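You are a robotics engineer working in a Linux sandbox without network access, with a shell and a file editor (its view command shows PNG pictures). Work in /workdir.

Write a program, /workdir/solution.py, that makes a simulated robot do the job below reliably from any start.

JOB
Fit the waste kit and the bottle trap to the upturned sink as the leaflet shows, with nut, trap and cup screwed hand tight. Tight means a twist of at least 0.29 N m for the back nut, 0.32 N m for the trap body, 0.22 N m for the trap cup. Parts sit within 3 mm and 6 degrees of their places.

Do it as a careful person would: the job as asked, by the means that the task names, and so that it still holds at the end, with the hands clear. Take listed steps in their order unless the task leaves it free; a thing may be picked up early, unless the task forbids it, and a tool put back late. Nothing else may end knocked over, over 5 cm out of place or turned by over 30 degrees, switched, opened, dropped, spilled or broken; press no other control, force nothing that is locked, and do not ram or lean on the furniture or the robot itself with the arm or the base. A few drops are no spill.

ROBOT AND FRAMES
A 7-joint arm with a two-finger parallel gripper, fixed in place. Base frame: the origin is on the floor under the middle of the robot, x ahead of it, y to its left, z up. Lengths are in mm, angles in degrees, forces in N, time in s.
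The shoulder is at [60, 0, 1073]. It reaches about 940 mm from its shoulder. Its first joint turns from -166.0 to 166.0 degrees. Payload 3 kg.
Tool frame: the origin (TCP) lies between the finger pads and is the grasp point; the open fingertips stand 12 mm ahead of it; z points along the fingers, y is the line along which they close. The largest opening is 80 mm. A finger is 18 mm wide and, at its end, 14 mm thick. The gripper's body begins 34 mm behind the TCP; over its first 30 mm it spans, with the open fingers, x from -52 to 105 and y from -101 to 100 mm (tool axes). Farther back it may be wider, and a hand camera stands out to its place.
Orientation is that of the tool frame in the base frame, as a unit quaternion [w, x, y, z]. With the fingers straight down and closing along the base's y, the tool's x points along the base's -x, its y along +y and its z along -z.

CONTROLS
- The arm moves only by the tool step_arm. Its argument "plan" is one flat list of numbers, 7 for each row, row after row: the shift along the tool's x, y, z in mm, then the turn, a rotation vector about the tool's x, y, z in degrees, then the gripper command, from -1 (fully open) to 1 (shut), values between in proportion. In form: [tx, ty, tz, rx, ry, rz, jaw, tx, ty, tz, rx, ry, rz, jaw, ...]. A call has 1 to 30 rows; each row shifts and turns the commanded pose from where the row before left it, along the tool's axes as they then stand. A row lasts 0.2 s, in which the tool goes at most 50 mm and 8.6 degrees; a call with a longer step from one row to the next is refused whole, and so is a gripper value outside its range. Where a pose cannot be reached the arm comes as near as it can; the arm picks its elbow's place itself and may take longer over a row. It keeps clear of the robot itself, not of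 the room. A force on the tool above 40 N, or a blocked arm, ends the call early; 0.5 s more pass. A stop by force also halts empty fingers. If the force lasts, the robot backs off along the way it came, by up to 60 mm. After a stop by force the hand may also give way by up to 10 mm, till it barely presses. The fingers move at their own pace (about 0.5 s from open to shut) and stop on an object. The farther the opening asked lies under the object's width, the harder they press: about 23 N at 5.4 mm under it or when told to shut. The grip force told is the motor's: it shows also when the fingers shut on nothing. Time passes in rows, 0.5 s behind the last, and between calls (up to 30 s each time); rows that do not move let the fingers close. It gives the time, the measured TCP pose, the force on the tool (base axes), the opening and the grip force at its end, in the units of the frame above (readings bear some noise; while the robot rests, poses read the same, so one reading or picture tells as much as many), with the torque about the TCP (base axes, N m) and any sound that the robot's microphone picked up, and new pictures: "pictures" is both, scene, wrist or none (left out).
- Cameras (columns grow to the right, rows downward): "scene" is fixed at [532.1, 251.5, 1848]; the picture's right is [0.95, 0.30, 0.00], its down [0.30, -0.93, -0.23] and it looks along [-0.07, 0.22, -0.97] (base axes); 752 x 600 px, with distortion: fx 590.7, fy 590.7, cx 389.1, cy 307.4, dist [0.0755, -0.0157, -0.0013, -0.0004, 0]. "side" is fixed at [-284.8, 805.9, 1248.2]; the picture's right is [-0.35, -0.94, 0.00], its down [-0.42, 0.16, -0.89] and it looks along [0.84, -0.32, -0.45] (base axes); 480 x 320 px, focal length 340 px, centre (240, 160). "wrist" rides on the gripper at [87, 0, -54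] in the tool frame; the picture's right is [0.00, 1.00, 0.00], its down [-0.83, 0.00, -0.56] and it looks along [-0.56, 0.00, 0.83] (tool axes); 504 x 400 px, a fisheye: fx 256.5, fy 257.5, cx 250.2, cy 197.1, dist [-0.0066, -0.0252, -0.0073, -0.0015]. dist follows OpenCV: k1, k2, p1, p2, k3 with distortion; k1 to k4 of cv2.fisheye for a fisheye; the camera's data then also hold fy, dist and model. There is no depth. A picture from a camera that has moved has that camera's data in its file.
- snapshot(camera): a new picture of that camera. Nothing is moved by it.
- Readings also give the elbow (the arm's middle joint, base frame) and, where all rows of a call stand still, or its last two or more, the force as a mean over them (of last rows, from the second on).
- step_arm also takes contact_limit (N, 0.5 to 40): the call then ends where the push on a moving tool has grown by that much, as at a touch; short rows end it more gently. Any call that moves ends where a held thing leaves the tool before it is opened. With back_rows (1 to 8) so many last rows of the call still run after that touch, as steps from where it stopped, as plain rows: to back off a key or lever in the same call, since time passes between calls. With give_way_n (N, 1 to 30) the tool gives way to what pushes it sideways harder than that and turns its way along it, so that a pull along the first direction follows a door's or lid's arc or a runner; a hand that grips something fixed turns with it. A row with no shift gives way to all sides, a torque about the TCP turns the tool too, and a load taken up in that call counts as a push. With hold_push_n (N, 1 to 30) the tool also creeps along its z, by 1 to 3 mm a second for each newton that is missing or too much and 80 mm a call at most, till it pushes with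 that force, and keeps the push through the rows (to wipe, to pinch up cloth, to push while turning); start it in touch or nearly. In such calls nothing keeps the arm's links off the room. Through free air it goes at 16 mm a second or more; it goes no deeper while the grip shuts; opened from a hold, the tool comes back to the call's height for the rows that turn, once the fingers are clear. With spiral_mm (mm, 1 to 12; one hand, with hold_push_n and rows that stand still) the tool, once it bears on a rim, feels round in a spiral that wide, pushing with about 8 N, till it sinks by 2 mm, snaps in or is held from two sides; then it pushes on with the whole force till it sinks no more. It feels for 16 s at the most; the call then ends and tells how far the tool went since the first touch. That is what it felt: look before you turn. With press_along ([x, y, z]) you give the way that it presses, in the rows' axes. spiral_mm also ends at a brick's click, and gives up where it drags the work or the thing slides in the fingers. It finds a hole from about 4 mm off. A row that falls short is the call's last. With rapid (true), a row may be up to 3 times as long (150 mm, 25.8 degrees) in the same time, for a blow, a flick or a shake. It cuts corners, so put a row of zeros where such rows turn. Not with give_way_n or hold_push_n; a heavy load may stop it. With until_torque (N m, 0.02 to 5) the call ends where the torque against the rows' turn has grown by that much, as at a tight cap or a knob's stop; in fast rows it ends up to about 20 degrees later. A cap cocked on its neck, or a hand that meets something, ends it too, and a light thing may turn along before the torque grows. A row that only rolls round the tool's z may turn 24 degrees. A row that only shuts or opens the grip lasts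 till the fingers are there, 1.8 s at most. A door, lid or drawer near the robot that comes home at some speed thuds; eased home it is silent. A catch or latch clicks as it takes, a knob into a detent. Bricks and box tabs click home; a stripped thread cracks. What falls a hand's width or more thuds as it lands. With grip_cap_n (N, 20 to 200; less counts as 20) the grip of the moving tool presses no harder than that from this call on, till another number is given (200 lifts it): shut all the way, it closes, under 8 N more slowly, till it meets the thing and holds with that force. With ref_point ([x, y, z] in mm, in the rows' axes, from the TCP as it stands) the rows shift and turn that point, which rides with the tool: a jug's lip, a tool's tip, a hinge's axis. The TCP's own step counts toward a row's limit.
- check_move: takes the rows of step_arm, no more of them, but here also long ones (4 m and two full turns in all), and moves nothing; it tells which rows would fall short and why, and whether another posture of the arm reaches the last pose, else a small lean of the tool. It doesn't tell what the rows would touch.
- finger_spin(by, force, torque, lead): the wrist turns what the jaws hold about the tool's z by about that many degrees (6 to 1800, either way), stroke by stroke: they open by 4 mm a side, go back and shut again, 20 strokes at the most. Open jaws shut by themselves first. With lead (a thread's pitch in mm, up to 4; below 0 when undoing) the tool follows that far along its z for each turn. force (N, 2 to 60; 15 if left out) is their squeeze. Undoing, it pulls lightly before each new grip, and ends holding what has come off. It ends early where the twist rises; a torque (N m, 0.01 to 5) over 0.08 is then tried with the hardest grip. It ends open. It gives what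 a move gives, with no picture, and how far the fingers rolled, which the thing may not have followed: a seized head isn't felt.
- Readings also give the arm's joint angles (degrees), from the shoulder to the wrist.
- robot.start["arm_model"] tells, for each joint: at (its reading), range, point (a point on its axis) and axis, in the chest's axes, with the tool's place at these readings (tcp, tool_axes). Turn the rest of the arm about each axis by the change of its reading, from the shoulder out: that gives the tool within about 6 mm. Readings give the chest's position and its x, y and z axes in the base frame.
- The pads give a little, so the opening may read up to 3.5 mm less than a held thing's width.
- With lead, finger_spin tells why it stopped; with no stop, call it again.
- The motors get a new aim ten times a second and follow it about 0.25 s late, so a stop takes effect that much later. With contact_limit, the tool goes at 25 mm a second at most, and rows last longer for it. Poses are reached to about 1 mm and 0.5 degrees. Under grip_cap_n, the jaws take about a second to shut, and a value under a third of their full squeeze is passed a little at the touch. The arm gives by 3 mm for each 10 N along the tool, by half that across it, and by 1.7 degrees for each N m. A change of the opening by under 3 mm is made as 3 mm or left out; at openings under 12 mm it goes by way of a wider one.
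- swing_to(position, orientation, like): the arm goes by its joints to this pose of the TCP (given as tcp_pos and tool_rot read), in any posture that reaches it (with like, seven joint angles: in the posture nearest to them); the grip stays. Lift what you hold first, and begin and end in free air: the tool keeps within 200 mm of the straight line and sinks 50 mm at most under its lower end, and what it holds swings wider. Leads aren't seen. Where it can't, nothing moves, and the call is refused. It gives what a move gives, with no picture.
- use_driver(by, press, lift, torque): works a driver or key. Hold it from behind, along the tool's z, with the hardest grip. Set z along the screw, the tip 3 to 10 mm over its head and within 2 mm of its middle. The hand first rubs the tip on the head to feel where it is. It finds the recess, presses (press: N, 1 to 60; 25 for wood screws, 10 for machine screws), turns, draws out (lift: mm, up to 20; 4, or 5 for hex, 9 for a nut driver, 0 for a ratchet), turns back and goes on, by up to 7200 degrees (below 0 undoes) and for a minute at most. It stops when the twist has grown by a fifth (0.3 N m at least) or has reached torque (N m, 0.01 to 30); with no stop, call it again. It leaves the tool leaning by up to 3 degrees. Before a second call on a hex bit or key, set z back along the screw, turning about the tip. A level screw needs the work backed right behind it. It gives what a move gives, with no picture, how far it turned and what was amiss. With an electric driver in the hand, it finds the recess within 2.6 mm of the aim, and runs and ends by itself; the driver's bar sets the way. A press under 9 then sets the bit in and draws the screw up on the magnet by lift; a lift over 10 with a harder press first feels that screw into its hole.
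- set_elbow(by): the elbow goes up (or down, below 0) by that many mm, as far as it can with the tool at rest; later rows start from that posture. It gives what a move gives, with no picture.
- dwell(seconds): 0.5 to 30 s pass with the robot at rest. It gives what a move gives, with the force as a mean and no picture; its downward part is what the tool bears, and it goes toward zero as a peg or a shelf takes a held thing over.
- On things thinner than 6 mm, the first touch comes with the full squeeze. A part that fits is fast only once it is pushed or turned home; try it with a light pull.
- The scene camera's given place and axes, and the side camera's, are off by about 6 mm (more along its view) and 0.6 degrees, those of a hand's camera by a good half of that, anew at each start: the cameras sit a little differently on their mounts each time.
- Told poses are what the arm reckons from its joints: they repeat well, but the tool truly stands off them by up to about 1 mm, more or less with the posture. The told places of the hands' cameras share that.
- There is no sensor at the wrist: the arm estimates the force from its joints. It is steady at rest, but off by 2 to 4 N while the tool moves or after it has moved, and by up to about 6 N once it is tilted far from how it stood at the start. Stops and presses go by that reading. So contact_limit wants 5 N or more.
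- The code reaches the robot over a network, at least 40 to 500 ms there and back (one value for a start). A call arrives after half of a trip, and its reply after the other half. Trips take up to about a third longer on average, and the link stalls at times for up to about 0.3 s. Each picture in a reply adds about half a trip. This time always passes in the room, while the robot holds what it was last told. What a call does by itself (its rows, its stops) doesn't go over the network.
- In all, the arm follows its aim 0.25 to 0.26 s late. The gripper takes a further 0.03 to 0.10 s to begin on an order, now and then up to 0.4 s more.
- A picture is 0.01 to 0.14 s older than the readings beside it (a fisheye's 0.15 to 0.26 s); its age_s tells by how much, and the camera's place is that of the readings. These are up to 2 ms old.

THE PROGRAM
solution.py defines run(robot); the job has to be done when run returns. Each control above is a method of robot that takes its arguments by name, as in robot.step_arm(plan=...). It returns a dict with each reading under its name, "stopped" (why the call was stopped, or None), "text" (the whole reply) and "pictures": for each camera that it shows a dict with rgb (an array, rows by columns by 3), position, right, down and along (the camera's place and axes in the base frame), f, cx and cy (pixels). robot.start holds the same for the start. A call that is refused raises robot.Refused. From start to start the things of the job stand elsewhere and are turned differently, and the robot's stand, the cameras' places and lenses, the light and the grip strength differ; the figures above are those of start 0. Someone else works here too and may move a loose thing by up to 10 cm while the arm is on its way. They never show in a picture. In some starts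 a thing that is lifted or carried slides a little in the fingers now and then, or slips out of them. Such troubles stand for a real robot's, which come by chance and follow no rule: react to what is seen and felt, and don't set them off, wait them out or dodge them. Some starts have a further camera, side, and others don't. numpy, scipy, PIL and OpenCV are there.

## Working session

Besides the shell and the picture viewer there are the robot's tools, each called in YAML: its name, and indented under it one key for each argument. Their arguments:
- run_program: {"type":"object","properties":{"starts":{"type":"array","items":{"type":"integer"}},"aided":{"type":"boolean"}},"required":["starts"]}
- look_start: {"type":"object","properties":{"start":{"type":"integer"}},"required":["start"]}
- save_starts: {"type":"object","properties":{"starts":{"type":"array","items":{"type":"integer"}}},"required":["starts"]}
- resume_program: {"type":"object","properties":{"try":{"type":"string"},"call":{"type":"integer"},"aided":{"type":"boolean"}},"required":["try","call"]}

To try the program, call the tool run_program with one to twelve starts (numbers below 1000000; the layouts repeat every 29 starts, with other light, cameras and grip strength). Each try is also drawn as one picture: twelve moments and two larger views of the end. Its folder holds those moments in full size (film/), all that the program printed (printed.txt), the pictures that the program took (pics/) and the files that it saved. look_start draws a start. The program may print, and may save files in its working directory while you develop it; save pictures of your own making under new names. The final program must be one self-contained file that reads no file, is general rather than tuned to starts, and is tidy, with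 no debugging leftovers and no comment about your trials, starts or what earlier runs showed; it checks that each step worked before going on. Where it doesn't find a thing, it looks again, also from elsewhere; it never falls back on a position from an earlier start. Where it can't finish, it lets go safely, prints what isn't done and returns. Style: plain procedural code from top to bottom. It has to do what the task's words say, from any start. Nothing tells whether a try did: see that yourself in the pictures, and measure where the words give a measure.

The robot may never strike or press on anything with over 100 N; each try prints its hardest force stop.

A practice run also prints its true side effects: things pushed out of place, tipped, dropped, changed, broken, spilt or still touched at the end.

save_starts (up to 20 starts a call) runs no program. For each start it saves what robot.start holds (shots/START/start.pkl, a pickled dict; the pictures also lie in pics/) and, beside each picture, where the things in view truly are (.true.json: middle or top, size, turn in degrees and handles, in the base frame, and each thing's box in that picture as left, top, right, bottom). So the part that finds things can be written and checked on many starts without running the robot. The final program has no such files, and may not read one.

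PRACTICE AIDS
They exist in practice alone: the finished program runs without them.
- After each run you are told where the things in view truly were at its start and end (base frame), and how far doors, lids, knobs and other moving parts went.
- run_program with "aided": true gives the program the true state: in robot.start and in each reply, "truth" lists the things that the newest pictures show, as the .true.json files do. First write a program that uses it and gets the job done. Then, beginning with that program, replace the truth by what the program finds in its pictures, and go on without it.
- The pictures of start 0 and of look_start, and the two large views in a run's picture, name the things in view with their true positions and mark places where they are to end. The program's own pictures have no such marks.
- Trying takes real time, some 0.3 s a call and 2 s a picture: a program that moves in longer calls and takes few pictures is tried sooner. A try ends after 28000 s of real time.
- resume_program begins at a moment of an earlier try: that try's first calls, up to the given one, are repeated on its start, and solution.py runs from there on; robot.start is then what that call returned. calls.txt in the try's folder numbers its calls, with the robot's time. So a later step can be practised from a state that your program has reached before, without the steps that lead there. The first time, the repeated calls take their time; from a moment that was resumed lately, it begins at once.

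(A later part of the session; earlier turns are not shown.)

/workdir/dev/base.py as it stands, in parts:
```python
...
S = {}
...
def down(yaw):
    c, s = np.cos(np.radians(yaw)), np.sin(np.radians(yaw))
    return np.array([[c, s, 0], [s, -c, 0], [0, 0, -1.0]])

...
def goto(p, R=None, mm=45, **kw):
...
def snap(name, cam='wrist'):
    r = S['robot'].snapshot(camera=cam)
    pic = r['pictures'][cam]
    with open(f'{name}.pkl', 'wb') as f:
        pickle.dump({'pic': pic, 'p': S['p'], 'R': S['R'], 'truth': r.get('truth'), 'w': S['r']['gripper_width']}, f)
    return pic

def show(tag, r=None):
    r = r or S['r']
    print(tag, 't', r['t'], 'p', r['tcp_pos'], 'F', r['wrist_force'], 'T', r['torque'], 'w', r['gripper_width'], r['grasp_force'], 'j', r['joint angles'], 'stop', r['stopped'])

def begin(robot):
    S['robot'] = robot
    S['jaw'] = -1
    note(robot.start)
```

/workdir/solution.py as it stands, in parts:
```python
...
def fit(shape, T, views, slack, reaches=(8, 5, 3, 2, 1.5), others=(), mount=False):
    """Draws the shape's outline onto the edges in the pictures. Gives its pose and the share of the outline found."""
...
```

```bash
cd /workdir; R=$(ls runs | tail -1); echo $R; cat runs/$R/printed.txt | head -7
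```

```text
009_start6
rubber seal 44 3 (42.6, 0.7) ([-0.1, 0.5, 9.4], 1, 42.6, 0.6) ([0.1, -0.2, 8.8], 1, 42.6, 1.2) ([-0.6, -0.1, 9.6], 1, 42.6, 1.4) ([0.4, -0.3, 9.1], 1, 42.6, 0.8) ([0.5, 0.1, 10.3], 1, 42.6, 1.0)
rubber seal 48 3 (47.9, 1.2) ([-0.5, -0.1, 12.0], 0, 47.9, 0.7) ([0.1, 1.6, 182.9], 0, 47.5, 0.1) ([0.2, 0.1, 32.7], 0, 47.5, 0.1) ([-0.1, 1.5, 182.9], 0, 47.5, 0.2) ([-0.2, 0.9, 32.6], 0, 47.5, 0.1)
rubber seal 48 6 (48.3, 1.1) ([-0.2, 1.6, 35.1], 0, 47.5, 0.1) ([-0.7, 2.7, 185.1], 0, 47.5, 0.1) ([0.4, 1.1, 35.3], 0, 47.5, 0.2) ([-0.4, 2.1, 185.8], 0, 47.5, 0.1) ([-0.4, 1.3, 35.9], 0, 47.5, 0.0)
rubber seal 52 3 (52.1, 1.8) ([0.6, -2.3, 33.3], 0, 51.7, 0.7) ([-0.0, -2.1, 183.6], 0, 51.7, 0.1) ([-0.1, -2.8, 32.5], 0, 51.7, 0.1) ([0.4, -2.1, 183.4], 0, 51.7, 0.0) ([0.6, -2.5, 33.4], 0, 51.7, 0.1)
rubber seal 52 6 (52.4, 1.9) ([0.3, -1.0, 35.8], 0, 51.7, 0.1) ([1.1, -1.8, 186.5], 0, 51.7, 0.2) ([0.3, -1.1, 35.7], 0, 51.7, 0.2) ([1.6, -1.4, 186.3], 0, 51.7, 0.0) ([0.1, -1.8, 35.8], 0, 51.7, 0.1)
rubber seal 54 3 (54.0, 1.3) ([-0.2, 0.4, 11.0], 0, 54.3, 1.5) ([0.6, -1.6, 183.3], 0, 53.6, 0.1) ([1.3, -1.0, 33.3], 0, 53.6, 0.1) ([1.0, -1.1, 183.9], 0, 53.6, 0.1) ([0.6, -0.9, 32.8], 0, 53.6, 0.1)
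rubber seal 0 4 (6.8, 22.3) ([0.3, -26.9, 2.4], 2, 6.8, 22.1) ([-0.3, -26.0, 1.8], 2, 6.8, 21.9) ([-0.5, -25.5, 2.4], 2, 6.8, 22.2) ([0.2, -26.2, 2.4], 2, 6.8, 21.6) ([-0.4, -26.7, 2.0], 2, 6.8, 22.0)
```

```bash
cd /workdir
cat > dev/e6.py <<'E'

def run(robot):
    np.set_printoptions(suppress=True, linewidth=200)
    begin(robot)
    a = np.degrees(np.arctan2(S['p'][1], S['p'][0] - 60))
    def at(az, d, z): return np.array([60 + d * np.cos(np.radians(az)), d * np.sin(np.radians(az)), z])
    def arc(a0, a1, d, z):
        for b in np.linspace(a0, a1, 2 + int(abs(a1 - a0) / 35))[1:]:
            goto(at(b, d, z), down(b + 180))
    goto(at(a, 380, 1150), down(a + 180))
    park = -35 if a < 45 else 125
    arc(a, park, 330, 1150); show('park')
    snap('scene', 'scene')
    b = park
    for k, az in enumerate((15, 45, 75) if a < 45 else (75, 45, 15)):
        arc(b, az, 480, 1080); b = az; show('over'); snap(f'over{int(az)}')
E
cat dev/base.py dev/e6.py > solution.py
```

```text
(no output)
```

run_program:
  starts: [29,30,31,32,33,34,35,36,37,38,39,40]
  aided: true

```text
start 29: the program ran to its end; ended at 16 s after 12 calls; force stops 0; side effects: none; picture: runs/010_start29/film.png
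truly, at the start (base frame, mm): rubber seal middle [255.0, 693.0, 762.0], turned -45.0 degrees; overflow collar middle [185.0, 622.0, 762.0], turned 120.0 degrees; slip washer middle [325.0, 764.0, 762.0], turned -45.0 degrees; dip tube middle [793.0, 285.0, 789.0], turned 2.0 degrees; cup seal middle [615.0, 332.0, 762.0], turned -45.0 degrees; back nut middle [322.0, 480.0, 758.0], turned 58.0 degrees; trap body middle [722.0, 459.0, 780.0], turned -138.0 degrees; trap cup middle [708.0, 176.0, 777.0], turned 0.0 degrees
truly, at the end (base frame, mm): rubber seal middle [255.0, 693.0, 762.0], turned -45.0 degrees; overflow collar middle [185.0, 622.0, 762.0], turned 120.0 degrees; slip washer middle [325.0, 764.0, 762.0], turned -45.0 degrees; dip tube middle [793.0, 285.0, 789.0], turned 2.0 degrees; cup seal middle [615.0, 332.0, 762.0], turned -45.0 degrees; back nut middle [322.0, 480.0, 758.0], turned 58.0 degrees; trap body middle [722.0, 459.0, 780.0], turned -138.0 degrees; trap cup middle [708.0, 176.0, 777.0], turned 0.0 degrees; upturned sink middle [497.0, 577.0, 835.0], turned -45.0 degrees
park t 6.5 p [331.3, -189.3, 1149.9] F [0.3, 1.9, -0.1] T [-0.19, 0.13, -0.01] w 80.0 0.1 j [0.7, -48.3, -26.8, 144.4, -20.0, 80.8, 20.0] stop None
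over t 10.8 p [523.6, 122.5, 1080.1] F [-0.3, 0.9, 0.8] T [-0.08, 0.15, -0.06] w 80.0 0.0 j [32.9, -12.6, -17.1, 130.8, -4.6, 61.3, 3.9] stop None
over t 12.8 p [397.9, 339.8, 1080.5] F [0.8, 1.3, -0.2] T [-0.06, 0.01, 0.08] w 80.0 0.0 j [46.5, -12.2, -1.3, 130.9, -0.3, 61.1, 0.0] stop None
over t 15.5 p [185.9, 464.1, 1080.4] F [-0.1, -0.1, 0.8] T [0.06, 0.06, -0.07] w 80.0 0.0 j [62.7, -12.0, 11.5, 130.4, 3.0, 61.5, -2.4] stop None

start 30: the program ran to its end; ended at 17 s after 11 calls; force stops 0; side effects: none; picture: runs/010_start30/film.png
truly, at the start (base frame, mm): rubber seal middle [219.0, 587.0, 762.0], turned -45.0 degrees; overflow collar middle [236.0, 767.0, 762.0], turned -157.0 degrees; slip washer middle [290.0, 658.0, 762.0], turned -45.0 degrees; dip tube middle [691.0, 149.0, 789.0], turned -145.0 degrees; cup seal middle [580.0, 227.0, 762.0], turned -45.0 degrees; back nut middle [357.0, 755.0, 759.0], turned -141.0 degrees; trap body middle [736.0, 361.0, 779.0], turned -169.0 degrees; trap cup middle [655.0, 67.0, 777.0], turned -157.0 degrees; upturned sink middle [462.0, 472.0, 835.0], turned -45.0 degrees; sink kit board middle [438.0, 453.0, 750.0], turned -45.0 degrees
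truly, at the end (base frame, mm): rubber seal middle [219.0, 587.0, 762.0], turned -45.0 degrees; overflow collar middle [236.0, 767.0, 762.0], turned -157.0 degrees; slip washer middle [290.0, 658.0, 762.0], turned -45.0 degrees; dip tube middle [691.0, 149.0, 789.0], turned -145.0 degrees; cup seal middle [580.0, 227.0, 762.0], turned -45.0 degrees; back nut middle [357.0, 755.0, 759.0], turned -141.0 degrees; trap body middle [736.0, 361.0, 779.0], turned -169.0 degrees; trap cup middle [655.0, 67.0, 777.0], turned -157.0 degrees; upturned sink middle [462.0, 472.0, 835.0], turned -45.0 degrees
park t 6.9 p [-100.4, 283.6, 1150.1] F [1.1, 0.7, -1.0] T [0.0, -0.04, -0.04] w 79.9 0.1 j [157.3, -49.8, -28.1, 144.5, -21.4, 82.3, 22.0] stop None
over t 11.0 p [184.6, 464.5, 1079.2] F [-1.7, 0.4, -0.1] T [-0.08, -0.27, 0.01] w 79.9 0.0 j [126.3, -17.9, -48.0, 130.2, -14.9, 62.8, 11.5] stop None
over t 13.5 p [399.3, 338.2, 1079.7] F [-0.8, 0.6, -0.3] T [-0.07, 0.0, 0.03] w 79.9 0.0 j [108.3, -24.4, -58.2, 130.2, -22.5, 64.6, 17.6] stop None
over t 16.7 p [523.0, 125.9, 1081.0] F [0.0, -0.2, 0.5] T [0.09, -0.02, 0.04] w 79.9 0.0 j [87.8, -30.9, -64.6, 128.7, -29.9, 69.0, 23.5] stop None

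start 31: the program ran to its end; ended at 17 s after 11 calls; force stops 0; side effects: none; picture: runs/010_start31/film.png
truly, at the start (base frame, mm): rubber seal middle [148.0, 516.0, 762.0], turned -45.0 degrees; overflow collar middle [177.0, 734.0, 762.0], turned 133.0 degrees; slip washer middle [219.0, 587.0, 762.0], turned -45.0 degrees; dip tube middle [541.0, 36.0, 789.0], turned -105.0 degrees; cup seal middle [509.0, 156.0, 762.0], turned -45.0 degrees; back nut middle [149.0, 392.0, 759.0], turned -121.0 degrees; trap body middle [718.0, 253.0, 778.0], turned -9.0 degrees; trap cup middle [378.0, 158.0, 777.0], turned 129.0 degrees; upturned sink middle [391.0, 401.0, 835.0], turned -45.0 degrees
truly, at the end (base frame, mm): rubber seal middle [148.0, 516.0, 762.0], turned -45.0 degrees; overflow collar middle [177.0, 734.0, 762.0], turned 133.0 degrees; slip washer middle [219.0, 587.0, 762.0], turned -45.0 degrees; dip tube middle [541.0, 36.0, 789.0], turned -105.0 degrees; cup seal middle [509.0, 156.0, 762.0], turned -45.0 degrees; back nut middle [149.0, 392.0, 759.0], turned -121.0 degrees; trap body middle [718.0, 253.0, 778.0], turned -9.0 degrees; trap cup middle [378.0, 158.0, 777.0], turned 129.0 degrees; upturned sink middle [391.0, 401.0, 835.0], turned -45.0 degrees; sink kit board middle [368.0, 382.0, 750.0], turned -45.0 degrees
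park t 4.7 p [330.1, -189.8, 1150.6] F [1.1, 0.7, -0.4] T [-0.18, 0.17, -0.09] w 79.9 0.0 j [-10.6, -44.8, -18.8, 144.6, -13.4, 79.0, 13.5] stop None
over t 10.6 p [524.6, 124.1, 1080.5] F [0.9, -0.8, -1.3] T [0.0, 0.09, -0.12] w 79.9 0.0 j [17.4, -11.8, -2.4, 130.5, -0.4, 61.2, 0.4] stop None
over t 13.1 p [398.2, 339.8, 1079.4] F [1.8, -0.9, 0.6] T [-0.09, 0.21, -0.11] w 79.9 0.1 j [31.8, -12.3, 12.7, 130.9, 2.9, 61.0, -2.5] stop None
over t 16.4 p [185.6, 463.7, 1080.0] F [1.6, 0.2, 0.2] T [-0.01, 0.26, -0.15] w 79.9 0.1 j [46.2, -13.2, 27.2, 130.3, 6.8, 61.9, -5.4] stop None

start 32: the program ran to its end; ended at 16 s after 11 calls; force stops 0; side effects: none; picture: runs/010_start32/film.png
truly, at the start (base frame, mm): rubber seal middle [290.0, 445.0, 762.0], turned -45.0 degrees; overflow collar middle [240.0, 636.0, 762.0], turned 0.0 degrees; slip washer middle [361.0, 516.0, 762.0], turned -45.0 degrees; dip tube middle [768.0, 14.0, 789.0], turned 63.0 degrees; cup seal middle [651.0, 85.0, 762.0], turned -45.0 degrees; back nut middle [161.0, 490.0, 759.0], turned -2.0 degrees; trap body middle [811.0, 222.0, 776.0], turned 30.0 degrees; trap cup middle [730.0, -58.0, 777.0], turned 29.0 degrees; upturned sink middle [533.0, 330.0, 835.0], turned -45.0 degrees
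truly, at the end (base frame, mm): rubber seal middle [290.0, 445.0, 762.0], turned -45.0 degrees; overflow collar middle [240.0, 636.0, 762.0], turned 0.0 degrees; slip washer middle [361.0, 516.0, 762.0], turned -45.0 degrees; dip tube middle [768.0, 14.0, 789.0], turned 63.0 degrees; cup seal middle [651.0, 85.0, 762.0], turned -45.0 degrees; back nut middle [161.0, 490.0, 759.0], turned -2.0 degrees; trap body middle [811.0, 222.0, 776.0], turned 30.0 degrees; trap cup middle [730.0, -58.0, 777.0], turned 29.0 degrees; upturned sink middle [533.0, 330.0, 835.0], turned -45.0 degrees; sink kit board middle [509.0, 311.0, 750.0], turned -45.0 degrees
park t 6.5 p [-103.0, 281.2, 1149.7] F [-0.4, 0.5, 0.2] T [-0.07, -0.29, -0.11] w 80.0 0.0 j [158.6, -50.3, -28.4, 144.7, -21.9, 82.6, 22.6] stop None
over t 10.5 p [183.7, 464.3, 1081.1] F [0.4, 1.5, -0.3] T [-0.28, -0.03, -0.16] w 80.0 0.0 j [127.5, -18.8, -48.9, 130.3, -16.1, 62.9, 12.4] stop None
over t 13.4 p [398.3, 340.3, 1080.0] F [0.1, 0.5, 0.0] T [0.1, -0.2, -0.16] w 80.0 0.0 j [109.5, -24.1, -58.9, 129.6, -22.9, 65.5, 18.1] stop None
over t 15.5 p [524.4, 123.8, 1080.0] F [0.5, 2.2, 0.6] T [-0.3, 0.03, -0.24] w 80.0 0.0 j [88.5, -32.0, -65.5, 128.7, -30.7, 69.0, 23.8] stop None

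start 33: the program ran to its end; ended at 15 s after 11 calls; force stops 0; side effects: none; picture: runs/010_start33/film.png
truly, at the start (base frame, mm): rubber seal middle [254.0, 622.0, 762.0], turned -45.0 degrees; overflow collar middle [225.0, 771.0, 762.0], turned 33.0 degrees; slip washer middle [325.0, 693.0, 762.0], turned -45.0 degrees; dip tube middle [542.0, 217.0, 789.0], turned 64.0 degrees; cup seal middle [615.0, 262.0, 762.0], turned -45.0 degrees; back nut middle [123.0, 694.0, 759.0], turned -5.0 degrees; trap body middle [832.0, 268.0, 779.0], turned -158.0 degrees; trap cup middle [718.0, 289.0, 777.0], turned 44.0 degrees; upturned sink middle [497.0, 507.0, 835.0], turned -45.0 degrees; sink kit board middle [474.0, 488.0, 750.0], turned -45.0 degrees
truly, at the end (base frame, mm): rubber seal middle [254.0, 622.0, 762.0], turned -45.0 degrees; overflow collar middle [225.0, 771.0, 762.0], turned 33.0 degrees; slip washer middle [325.0, 693.0, 762.0], turned -45.0 degrees; dip tube middle [542.0, 217.0, 789.0], turned 64.0 degrees; cup seal middle [615.0, 262.0, 762.0], turned -45.0 degrees; back nut middle [123.0, 694.0, 759.0], turned -5.0 degrees; trap body middle [832.0, 268.0, 779.0], turned -158.0 degrees; trap cup middle [718.0, 289.0, 777.0], turned 44.0 degrees
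park t 6.5 p [-109.4, 278.7, 1150.3] F [0.6, 1.0, 1.0] T [-0.17, 0.03, 0.04] w 80.0 0.0 j [163.2, -51.4, -30.8, 144.1, -23.7, 83.7, 24.2] stop None
over t 10.7 p [183.0, 462.9, 1080.5] F [0.0, -1.4, 1.0] T [0.08, 0.01, 0.05] w 80.0 0.1 j [128.6, -19.2, -49.7, 130.3, -16.6, 63.3, 13.0] stop None
over t 12.6 p [398.5, 338.1, 1079.4] F [-0.4, 0.9, 0.7] T [-0.17, -0.12, -0.03] w 80.0 0.1 j [109.9, -25.3, -59.4, 130.1, -23.7, 65.3, 18.8] stop None
over t 14.6 p [523.6, 124.3, 1079.9] F [-1.0, 0.9, 0.5] T [-0.16, -0.05, 0.02] w 80.0 0.1 j [88.8, -32.3, -65.6, 128.7, -31.1, 69.3, 23.9] stop None

start 34: the program ran to its end; ended at 16 s after 10 calls; force stops 0; side effects: none; picture: runs/010_start34/film.png
truly, at the start (base frame, mm): rubber seal middle [184.0, 622.0, 762.0], turned -45.0 degrees; overflow collar middle [141.0, 810.0, 762.0], turned 114.0 degrees; slip washer middle [254.0, 693.0, 762.0], turned -45.0 degrees; dip tube middle [742.0, 368.0, 789.0], turned 133.0 degrees; cup seal middle [544.0, 262.0, 762.0], turned -45.0 degrees; back nut middle [39.0, 657.0, 759.0], turned 128.0 degrees; trap body middle [808.0, 256.0, 776.0], turned -53.0 degrees; trap cup middle [667.0, 210.0, 777.0], turned 61.0 degrees
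truly, at the end (base frame, mm): rubber seal middle [184.0, 622.0, 762.0], turned -45.0 degrees; overflow collar middle [141.0, 810.0, 762.0], turned 114.0 degrees; slip washer middle [254.0, 693.0, 762.0], turned -45.0 degrees; dip tube middle [742.0, 368.0, 789.0], turned 133.0 degrees; cup seal middle [544.0, 262.0, 762.0], turned -45.0 degrees; back nut middle [39.0, 657.0, 759.0], turned 128.0 degrees; trap body middle [808.0, 256.0, 776.0], turned -53.0 degrees; trap cup middle [667.0, 210.0, 777.0], turned 61.0 degrees
park t 6.3 p [-104.0, 287.6, 1149.3] F [0.9, 1.1, 0.5] T [-0.07, 0.33, 0.03] w 79.9 0.1 j [160.0, -49.9, -29.9, 144.0, -22.9, 82.3, 23.3] stop None
over t 10.7 p [183.2, 463.1, 1080.1] F [1.5, 2.6, 0.7] T [0.05, 0.25, 0.11] w 79.9 0.1 j [125.0, -18.1, -46.7, 130.5, -14.6, 62.6, 11.5] stop None
over t 12.8 p [399.4, 339.2, 1081.6] F [-1.0, 1.5, 0.5] T [-0.13, 0.08, -0.01] w 79.9 0.1 j [107.4, -23.6, -57.3, 129.9, -21.7, 64.7, 17.3] stop None
over t 15.6 p [524.6, 125.6, 1080.9] F [-0.8, 1.9, 0.4] T [-0.17, 0.01, 0.05] w 79.9 0.1 j [87.6, -30.6, -64.7, 128.7, -29.7, 68.4, 23.0] stop None

start 35: the program ran to its end; ended at 14 s after 11 calls; force stops 0; side effects: none; picture: runs/010_start35/film.png
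truly, at the start (base frame, mm): rubber seal middle [219.0, 587.0, 762.0], turned -45.0 degrees; overflow collar middle [222.0, 817.0, 762.0], turned -158.0 degrees; slip washer middle [290.0, 658.0, 762.0], turned -45.0 degrees; dip tube middle [692.0, 160.0, 789.0], turned -57.0 degrees; cup seal middle [580.0, 226.0, 762.0], turned -45.0 degrees; back nut middle [147.0, 710.0, 759.0], turned 45.0 degrees; trap body middle [748.0, 268.0, 780.0], turned -164.0 degrees; trap cup middle [605.0, 127.0, 777.0], turned 52.0 degrees
truly, at the end (base frame, mm): rubber seal middle [219.0, 587.0, 762.0], turned -45.0 degrees; overflow collar middle [222.0, 817.0, 762.0], turned -158.0 degrees; slip washer middle [290.0, 658.0, 762.0], turned -45.0 degrees; dip tube middle [692.0, 160.0, 789.0], turned -57.0 degrees; cup seal middle [580.0, 226.0, 762.0], turned -45.0 degrees; back nut middle [147.0, 710.0, 759.0], turned 45.0 degrees; trap body middle [748.0, 268.0, 780.0], turned -164.0 degrees; trap cup middle [605.0, 127.0, 777.0], turned 52.0 degrees; upturned sink middle [462.0, 471.0, 835.0], turned -45.0 degrees
park t 6.7 p [-110.2, 279.4, 1150.0] F [-0.5, -1.4, -0.8] T [0.09, -0.03, 0.06] w 80.0 0.1 j [164.4, -51.7, -31.6, 143.9, -24.3, 84.0, 24.9] stop None
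over t 10.1 p [184.2, 463.6, 1079.0] F [-0.2, 0.0, -2.7] T [-0.05, 0.02, -0.09] w 80.0 0.0 j [125.2, -18.0, -47.2, 130.5, -14.1, 62.4, 10.9] stop None
over t 12.2 p [399.2, 338.4, 1081.5] F [1.2, -0.6, 0.2] T [-0.03, -0.01, 0.02] w 80.0 0.1 j [107.7, -23.7, -57.5, 129.7, -22.0, 65.3, 17.1] stop None
over t 14.3 p [523.2, 123.9, 1081.0] F [-0.4, -0.6, 0.2] T [0.04, 0.02, 0.16] w 80.0 0.0 j [86.3, -31.1, -63.7, 129.6, -30.1, 67.7, 23.4] stop None

start 36: the program ran to its end; ended at 13 s after 11 calls; force stops 0; side effects: none; picture: runs/010_start36/film.png
truly, at the start (base frame, mm): rubber seal middle [219.0, 587.0, 762.0], turned -45.0 degrees; overflow collar middle [183.0, 768.0, 762.0], turned 175.0 degrees; slip washer middle [290.0, 658.0, 762.0], turned -45.0 degrees; dip tube middle [563.0, 127.0, 789.0], turned 152.0 degrees; cup seal middle [580.0, 226.0, 762.0], turned -45.0 degrees; back nut middle [108.0, 617.0, 759.0], turned 70.0 degrees; trap body middle [785.0, 363.0, 773.0], turned -34.0 degrees; trap cup middle [764.0, 165.0, 777.0], turned -130.0 degrees; upturned sink middle [462.0, 471.0, 835.0], turned -45.0 degrees
truly, at the end (base frame, mm): rubber seal middle [219.0, 587.0, 762.0], turned -45.0 degrees; overflow collar middle [183.0, 768.0, 762.0], turned 175.0 degrees; slip washer middle [290.0, 658.0, 762.0], turned -45.0 degrees; dip tube middle [563.0, 127.0, 789.0], turned 152.0 degrees; cup seal middle [580.0, 226.0, 762.0], turned -45.0 degrees; back nut middle [108.0, 617.0, 759.0], turned 70.0 degrees; trap body middle [785.0, 363.0, 773.0], turned -34.0 degrees; trap cup middle [764.0, 165.0, 777.0], turned -130.0 degrees; upturned sink middle [462.0, 471.0, 835.0], turned -45.0 degrees; sink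 kit board middle [438.0, 453.0, 750.0], turned -45.0 degrees
park t 4.1 p [329.8, -188.9, 1150.1] F [0.8, 1.0, 0.3] T [0.1, 0.25, 0.02] w 80.0 0.1 j [-10.5, -44.8, -18.7, 144.6, -13.5, 79.2, 13.5] stop None
over t 7.9 p [524.2, 124.0, 1080.8] F [1.2, 0.7, -0.1] T [0.01, 0.29, 0.03] w 80.0 0.1 j [17.5, -12.0, -2.4, 130.6, -0.4, 61.2, 0.2] stop None
over t 9.9 p [398.8, 340.1, 1079.8] F [1.4, 0.6, 1.0] T [0.15, -0.04, -0.05] w 80.0 0.0 j [31.8, -12.2, 12.6, 130.6, 3.2, 61.4, -2.3] stop None
over t 12.6 p [185.3, 462.3, 1080.7] F [-0.5, 2.4, 0.8] T [-0.19, 0.07, 0.01] w 80.0 0.1 j [49.1, -13.4, 24.4, 130.8, 6.1, 61.5, -5.1] stop None

start 37: the program ran to its end; ended at 18 s after 11 calls; force stops 0; side effects: none; picture: runs/010_start37/film.png
truly, at the start (base frame, mm): rubber seal middle [290.0, 516.0, 762.0], turned -45.0 degrees; overflow collar middle [211.0, 567.0, 762.0], turned 50.0 degrees; slip washer middle [361.0, 587.0, 762.0], turned -45.0 degrees; dip tube middle [835.0, 355.0, 756.0], turned 133.0 degrees; cup seal middle [651.0, 156.0, 762.0], turned -45.0 degrees; back nut middle [257.0, 426.0, 759.0], turned 119.0 degrees; trap body middle [816.0, 223.0, 780.0], turned 103.0 degrees; trap cup middle [742.0, 36.0, 777.0], turned 114.0 degrees; upturned sink middle [533.0, 401.0, 835.0], turned -45.0 degrees
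truly, at the end (base frame, mm): rubber seal middle [290.0, 516.0, 762.0], turned -45.0 degrees; overflow collar middle [211.0, 567.0, 762.0], turned 50.0 degrees; slip washer middle [361.0, 587.0, 762.0], turned -45.0 degrees; dip tube middle [835.0, 355.0, 756.0], turned 133.0 degrees; cup seal middle [651.0, 156.0, 762.0], turned -45.0 degrees; back nut middle [257.0, 426.0, 759.0], turned 119.0 degrees; trap body middle [816.0, 223.0, 780.0], turned 103.0 degrees; trap cup middle [742.0, 36.0, 777.0], turned 114.0 degrees; upturned sink middle [533.0, 401.0, 835.0], turned -45.0 degrees; sink kit board middle [509.0, 382.0, 750.0], turned -45.0 degrees
park t 7.1 p [-110.9, 278.2, 1151.1] F [1.1, 1.1, -0.5] T [-0.41, -0.22, -0.07] w 80.0 0.2 j [163.6, -51.6, -30.8, 144.1, -23.8, 83.5, 24.7] stop None
over t 11.6 p [183.8, 462.8, 1080.5] F [-0.3, 0.9, 1.3] T [-0.31, -0.13, 0.33] w 80.0 0.2 j [124.1, -17.6, -46.0, 130.3, -14.1, 62.9, 11.1] stop None
over t 14.9 p [398.5, 340.0, 1080.4] F [1.6, -0.4, 0.8] T [-0.02, 0.01, 0.13] w 80.0 0.0 j [107.4, -23.6, -57.2, 130.1, -22.1, 64.5, 17.4] stop None
over t 17.6 p [522.5, 122.9, 1079.3] F [-0.4, 1.9, -0.2] T [-0.33, -0.02, 0.1] w 80.0 0.1 j [86.7, -30.7, -64.2, 129.3, -29.7, 68.3, 23.1] stop None

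start 38: the program ran to its end; ended at 17 s after 11 calls; force stops 0; side effects: none; picture: runs/010_start38/film.png
truly, at the start (base frame, mm): rubber seal middle [255.0, 693.0, 762.0], turned -45.0 degrees; overflow collar middle [165.0, 651.0, 762.0], turned -17.0 degrees; slip washer middle [325.0, 764.0, 762.0], turned -45.0 degrees; dip tube middle [701.0, 347.0, 789.0], turned 4.0 degrees; cup seal middle [615.0, 332.0, 762.0], turned -45.0 degrees; back nut middle [128.0, 779.0, 759.0], turned 157.0 degrees; trap body middle [664.0, 247.0, 780.0], turned 25.0 degrees; trap cup middle [746.0, 187.0, 773.0], turned -126.0 degrees
truly, at the end (base frame, mm): rubber seal middle [255.0, 693.0, 762.0], turned -45.0 degrees; overflow collar middle [165.0, 651.0, 762.0], turned -17.0 degrees; slip washer middle [325.0, 764.0, 762.0], turned -45.0 degrees; dip tube middle [701.0, 347.0, 789.0], turned 4.0 degrees; cup seal middle [615.0, 332.0, 762.0], turned -45.0 degrees; back nut middle [128.0, 779.0, 759.0], turned 157.0 degrees; trap body middle [664.0, 247.0, 780.0], turned 25.0 degrees; trap cup middle [746.0, 187.0, 773.0], turned -126.0 degrees
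park t 7.1 p [-109.5, 279.0, 1149.9] F [-1.2, -1.2, 0.1] T [0.19, 0.0, 0.08] w 80.1 0.0 j [163.8, -51.7, -31.3, 144.2, -24.0, 83.6, 24.8] stop None
over t 11.2 p [185.0, 462.2, 1081.6] F [0.2, -0.7, -0.8] T [0.14, 0.28, -0.01] w 80.1 0.1 j [124.3, -17.9, -46.1, 130.3, -14.6, 63.0, 11.6] stop None
over t 13.7 p [399.2, 339.4, 1080.0] F [-1.5, -0.7, 1.2] T [0.23, -0.02, 0.05] w 80.1 0.0 j [108.0, -23.5, -57.9, 129.7, -21.7, 64.9, 17.1] stop None
over t 16.1 p [524.7, 124.8, 1080.6] F [-0.4, -1.5, 0.4] T [0.16, 0.1, 0.2] w 80.1 0.1 j [87.0, -30.4, -64.4, 128.9, -29.6, 68.1, 22.7] stop None

start 39: the program ran to its end; ended at 14 s after 12 calls; force stops 0; side effects: none; picture: runs/010_start39/film.png
truly, at the start (base frame, mm): rubber seal middle [184.0, 622.0, 762.0], turned -45.0 degrees; overflow collar middle [89.0, 597.0, 762.0], turned -40.0 degrees; slip washer middle [255.0, 693.0, 762.0], turned -45.0 degrees; dip tube middle [598.0, 351.0, 789.0], turned -31.0 degrees; cup seal middle [544.0, 262.0, 762.0], turned -45.0 degrees; back nut middle [261.0, 851.0, 759.0], turned 72.0 degrees; trap body middle [744.0, 388.0, 771.0], turned -141.0 degrees; trap cup middle [568.0, 104.0, 777.0], turned -59.0 degrees; upturned sink middle [427.0, 507.0, 835.0], turned -45.0 degrees
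truly, at the end (base frame, mm): rubber seal middle [184.0, 622.0, 762.0], turned -45.0 degrees; overflow collar middle [89.0, 597.0, 762.0], turned -40.0 degrees; slip washer middle [255.0, 693.0, 762.0], turned -45.0 degrees; dip tube middle [598.0, 351.0, 789.0], turned -31.0 degrees; cup seal middle [544.0, 262.0, 762.0], turned -45.0 degrees; back nut middle [261.0, 851.0, 759.0], turned 72.0 degrees; trap body middle [744.0, 388.0, 771.0], turned -141.0 degrees; trap cup middle [568.0, 104.0, 777.0], turned -59.0 degrees; upturned sink middle [427.0, 507.0, 835.0], turned -45.0 degrees; sink kit board middle [403.0, 488.0, 750.0], turned -45.0 degrees
park t 5.9 p [329.9, -189.9, 1151.4] F [0.4, 1.5, 1.7] T [-0.02, -0.13, 0.14] w 80.0 0.1 j [0.4, -47.8, -26.7, 143.8, -19.7, 81.6, 19.5] stop None
over t 9.6 p [523.7, 124.5, 1080.5] F [-2.5, -2.2, -0.1] T [0.31, -0.44, 0.17] w 80.0 0.1 j [32.6, -12.4, -16.7, 130.5, -4.1, 61.5, 3.7] stop None
over t 11.7 p [398.9, 339.0, 1080.1] F [0.1, -0.8, 0.3] T [0.14, -0.16, 0.11] w 80.0 0.0 j [46.0, -12.1, -0.9, 130.8, -0.4, 61.2, 0.3] stop None
over t 13.8 p [182.8, 462.8, 1079.7] F [-0.8, -0.9, 1.1] T [0.13, -0.3, 0.13] w 80.0 0.0 j [62.5, -12.4, 12.0, 130.9, 2.8, 61.2, -2.2] stop None

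start 40: the program ran to its end; ended at 15 s after 11 calls; force stops 0; side effects: none; picture: runs/010_start40/film.png
truly, at the start (base frame, mm): rubber seal middle [148.0, 658.0, 762.0], turned -45.0 degrees; overflow collar middle [62.0, 829.0, 762.0], turned -35.0 degrees; slip washer middle [219.0, 728.0, 762.0], turned -45.0 degrees; dip tube middle [676.0, 211.0, 789.0], turned 134.0 degrees; cup seal middle [509.0, 297.0, 762.0], turned -45.0 degrees; back nut middle [3.0, 711.0, 759.0], turned -23.0 degrees; trap body middle [695.0, 444.0, 775.0], turned 116.0 degrees; trap cup middle [590.0, 354.0, 777.0], turned -160.0 degrees; upturned sink middle [391.0, 542.0, 835.0], turned -45.0 degrees; sink kit board middle [367.0, 523.0, 750.0], turned -45.0 degrees
truly, at the end (base frame, mm): rubber seal middle [148.0, 658.0, 762.0], turned -45.0 degrees; overflow collar middle [62.0, 829.0, 762.0], turned -35.0 degrees; slip washer middle [219.0, 728.0, 762.0], turned -45.0 degrees; dip tube middle [676.0, 211.0, 789.0], turned 134.0 degrees; cup seal middle [509.0, 297.0, 762.0], turned -45.0 degrees; back nut middle [3.0, 711.0, 759.0], turned -23.0 degrees; trap body middle [695.0, 444.0, 775.0], turned 116.0 degrees; trap cup middle [590.0, 354.0, 777.0], turned -160.0 degrees; upturned sink middle [391.0, 542.0, 835.0], turned -45.0 degrees; sink kit board middle [367.0, 523.0, 750.0], turned -45.0 degrees
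park t 5.3 p [329.9, -188.6, 1152.1] F [0.2, 0.1, -0.7] T [-0.02, 0.33, 0.27] w 80.1 0.0 j [-0.7, -47.8, -25.6, 144.1, -19.2, 81.2, 19.6] stop None
over t 10.2 p [523.4, 122.9, 1079.9] F [-0.7, 0.7, -0.9] T [-0.02, -0.02, 0.18] w 80.1 0.1 j [30.5, -12.6, -14.8, 130.9, -3.9, 61.0, 2.9] stop None
over t 12.5 p [398.9, 340.2, 1079.5] F [1.3, -1.8, -1.9] T [0.31, 0.15, 0.26] w 80.1 0.0 j [46.9, -11.9, -1.7, 130.7, -0.5, 61.1, 0.6] stop None
over t 14.8 p [183.9, 461.8, 1081.0] F [0.7, 1.3, -0.7] T [-0.07, 0.2, 0.11] w 80.1 0.0 j [60.3, -12.6, 13.9, 130.8, 3.7, 61.6, -2.9] stop None
```

```bash
cd /workdir; ls; ls dev runs; cat dev/base.py
```

```text
dev
pics
runs
shots
solution.py
start0
tmp
tools_m.py
dev:
base.py
dbg.py
e1.py
e2.py
e3.py
e4.py
e5.py
e6.py
geo.py
kin0.py
m1.py
m2.py
see.py
shapes.py
v.py
vt.py

runs:
003_start1
004_start4
005_start22
006_start6
007_start6
008_start6
009_start6
010_start29
010_start30
010_start31
010_start32
010_start33
010_start34
010_start35
010_start36
010_start37
010_start38
010_start39
010_start40
import numpy as np
import cv2
from scipy.spatial.transform import Rotation as Rot
import pickle

S = {}

def unit(v):
    v = np.asarray(v, float)
    return v / np.linalg.norm(v)

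def rot(axis, deg):
    return Rot.from_rotvec(unit(axis) * np.radians(deg)).as_matrix()

def down(yaw):
    c, s = np.cos(np.radians(yaw)), np.sin(np.radians(yaw))
    return np.array([[c, s, 0], [s, -c, 0], [0, 0, -1.0]])

def note(r):
    q = r['tool_rot']
    S['r'] = r
    S['p'] = np.array(r['tcp_pos'], float)
    S['R'] = Rot.from_quat([q[1], q[2], q[3], q[0]]).as_matrix()
    return r

def quat(R):
    q = Rot.from_matrix(R).as_quat()
    return [q[3], q[0], q[1], q[2]]

def rows_to(p0, R0, p1, R1, jaw, mm=45, deg=8):
    rv = Rot.from_matrix(R0.T @ R1).as_rotvec()
    n = max(1, int(np.ceil(max(np.linalg.norm(p1 - p0) / mm, np.degrees(np.linalg.norm(rv)) / deg))))
    out = []
    R = R0
    for i in range(n):
        out.append(list(R.T @ (p1 - p0) / n) + list(np.degrees(rv) / n) + [jaw])
        R = R @ Rot.from_rotvec(rv / n).as_matrix()
    return out

def step(rows, **kw):
    return note(S['robot'].step_arm(plan=[float(x) for r in rows for x in r], **kw))

def goto(p, R=None, mm=45, **kw):
    R = S['R'] if R is None else R
    p = np.array(p, float)
    for k in range(5):
        rows = rows_to(S['p'], S['R'], p, R, S['jaw'], mm)
        r = step(rows[:30], **kw)
        if len(rows) <= 30 or r['stopped']:
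            break
    return r

def swing(p, R, like=None):
    kw = {} if like is None else {'like': like}
    return note(S['robot'].swing_to(position=[float(x) for x in p], orientation=[float(x) for x in quat(R)], **kw))

def grip(jaw, **kw):
    S['jaw'] = jaw
    return step([[0, 0, 0, 0, 0, 0, jaw]], **kw)

CAM_P = np.array([87., 0, -54])
CAM_A = unit([-0.5615, 0, 0.8275])

def look_pose(target, dist, R):
    return np.array(target, float) - R @ (CAM_P + CAM_A * dist)

def snap(name, cam='wrist'):
    r = S['robot'].snapshot(camera=cam)
    pic = r['pictures'][cam]
    with open(f'{name}.pkl', 'wb') as f:
        pickle.dump({'pic': pic, 'p': S['p'], 'R': S['R'], 'truth': r.get('truth'), 'w': S['r']['gripper_width']}, f)
    return pic

def show(tag, r=None):
    r = r or S['r']
    print(tag, 't', r['t'], 'p', r['tcp_pos'], 'F', r['wrist_force'], 'T', r['torque'], 'w', r['gripper_width'], r['grasp_force'], 'j', r['joint angles'], 'stop', r['stopped'])

def begin(robot):
    S['robot'] = robot
    S['jaw'] = -1
    note(robot.start)
```

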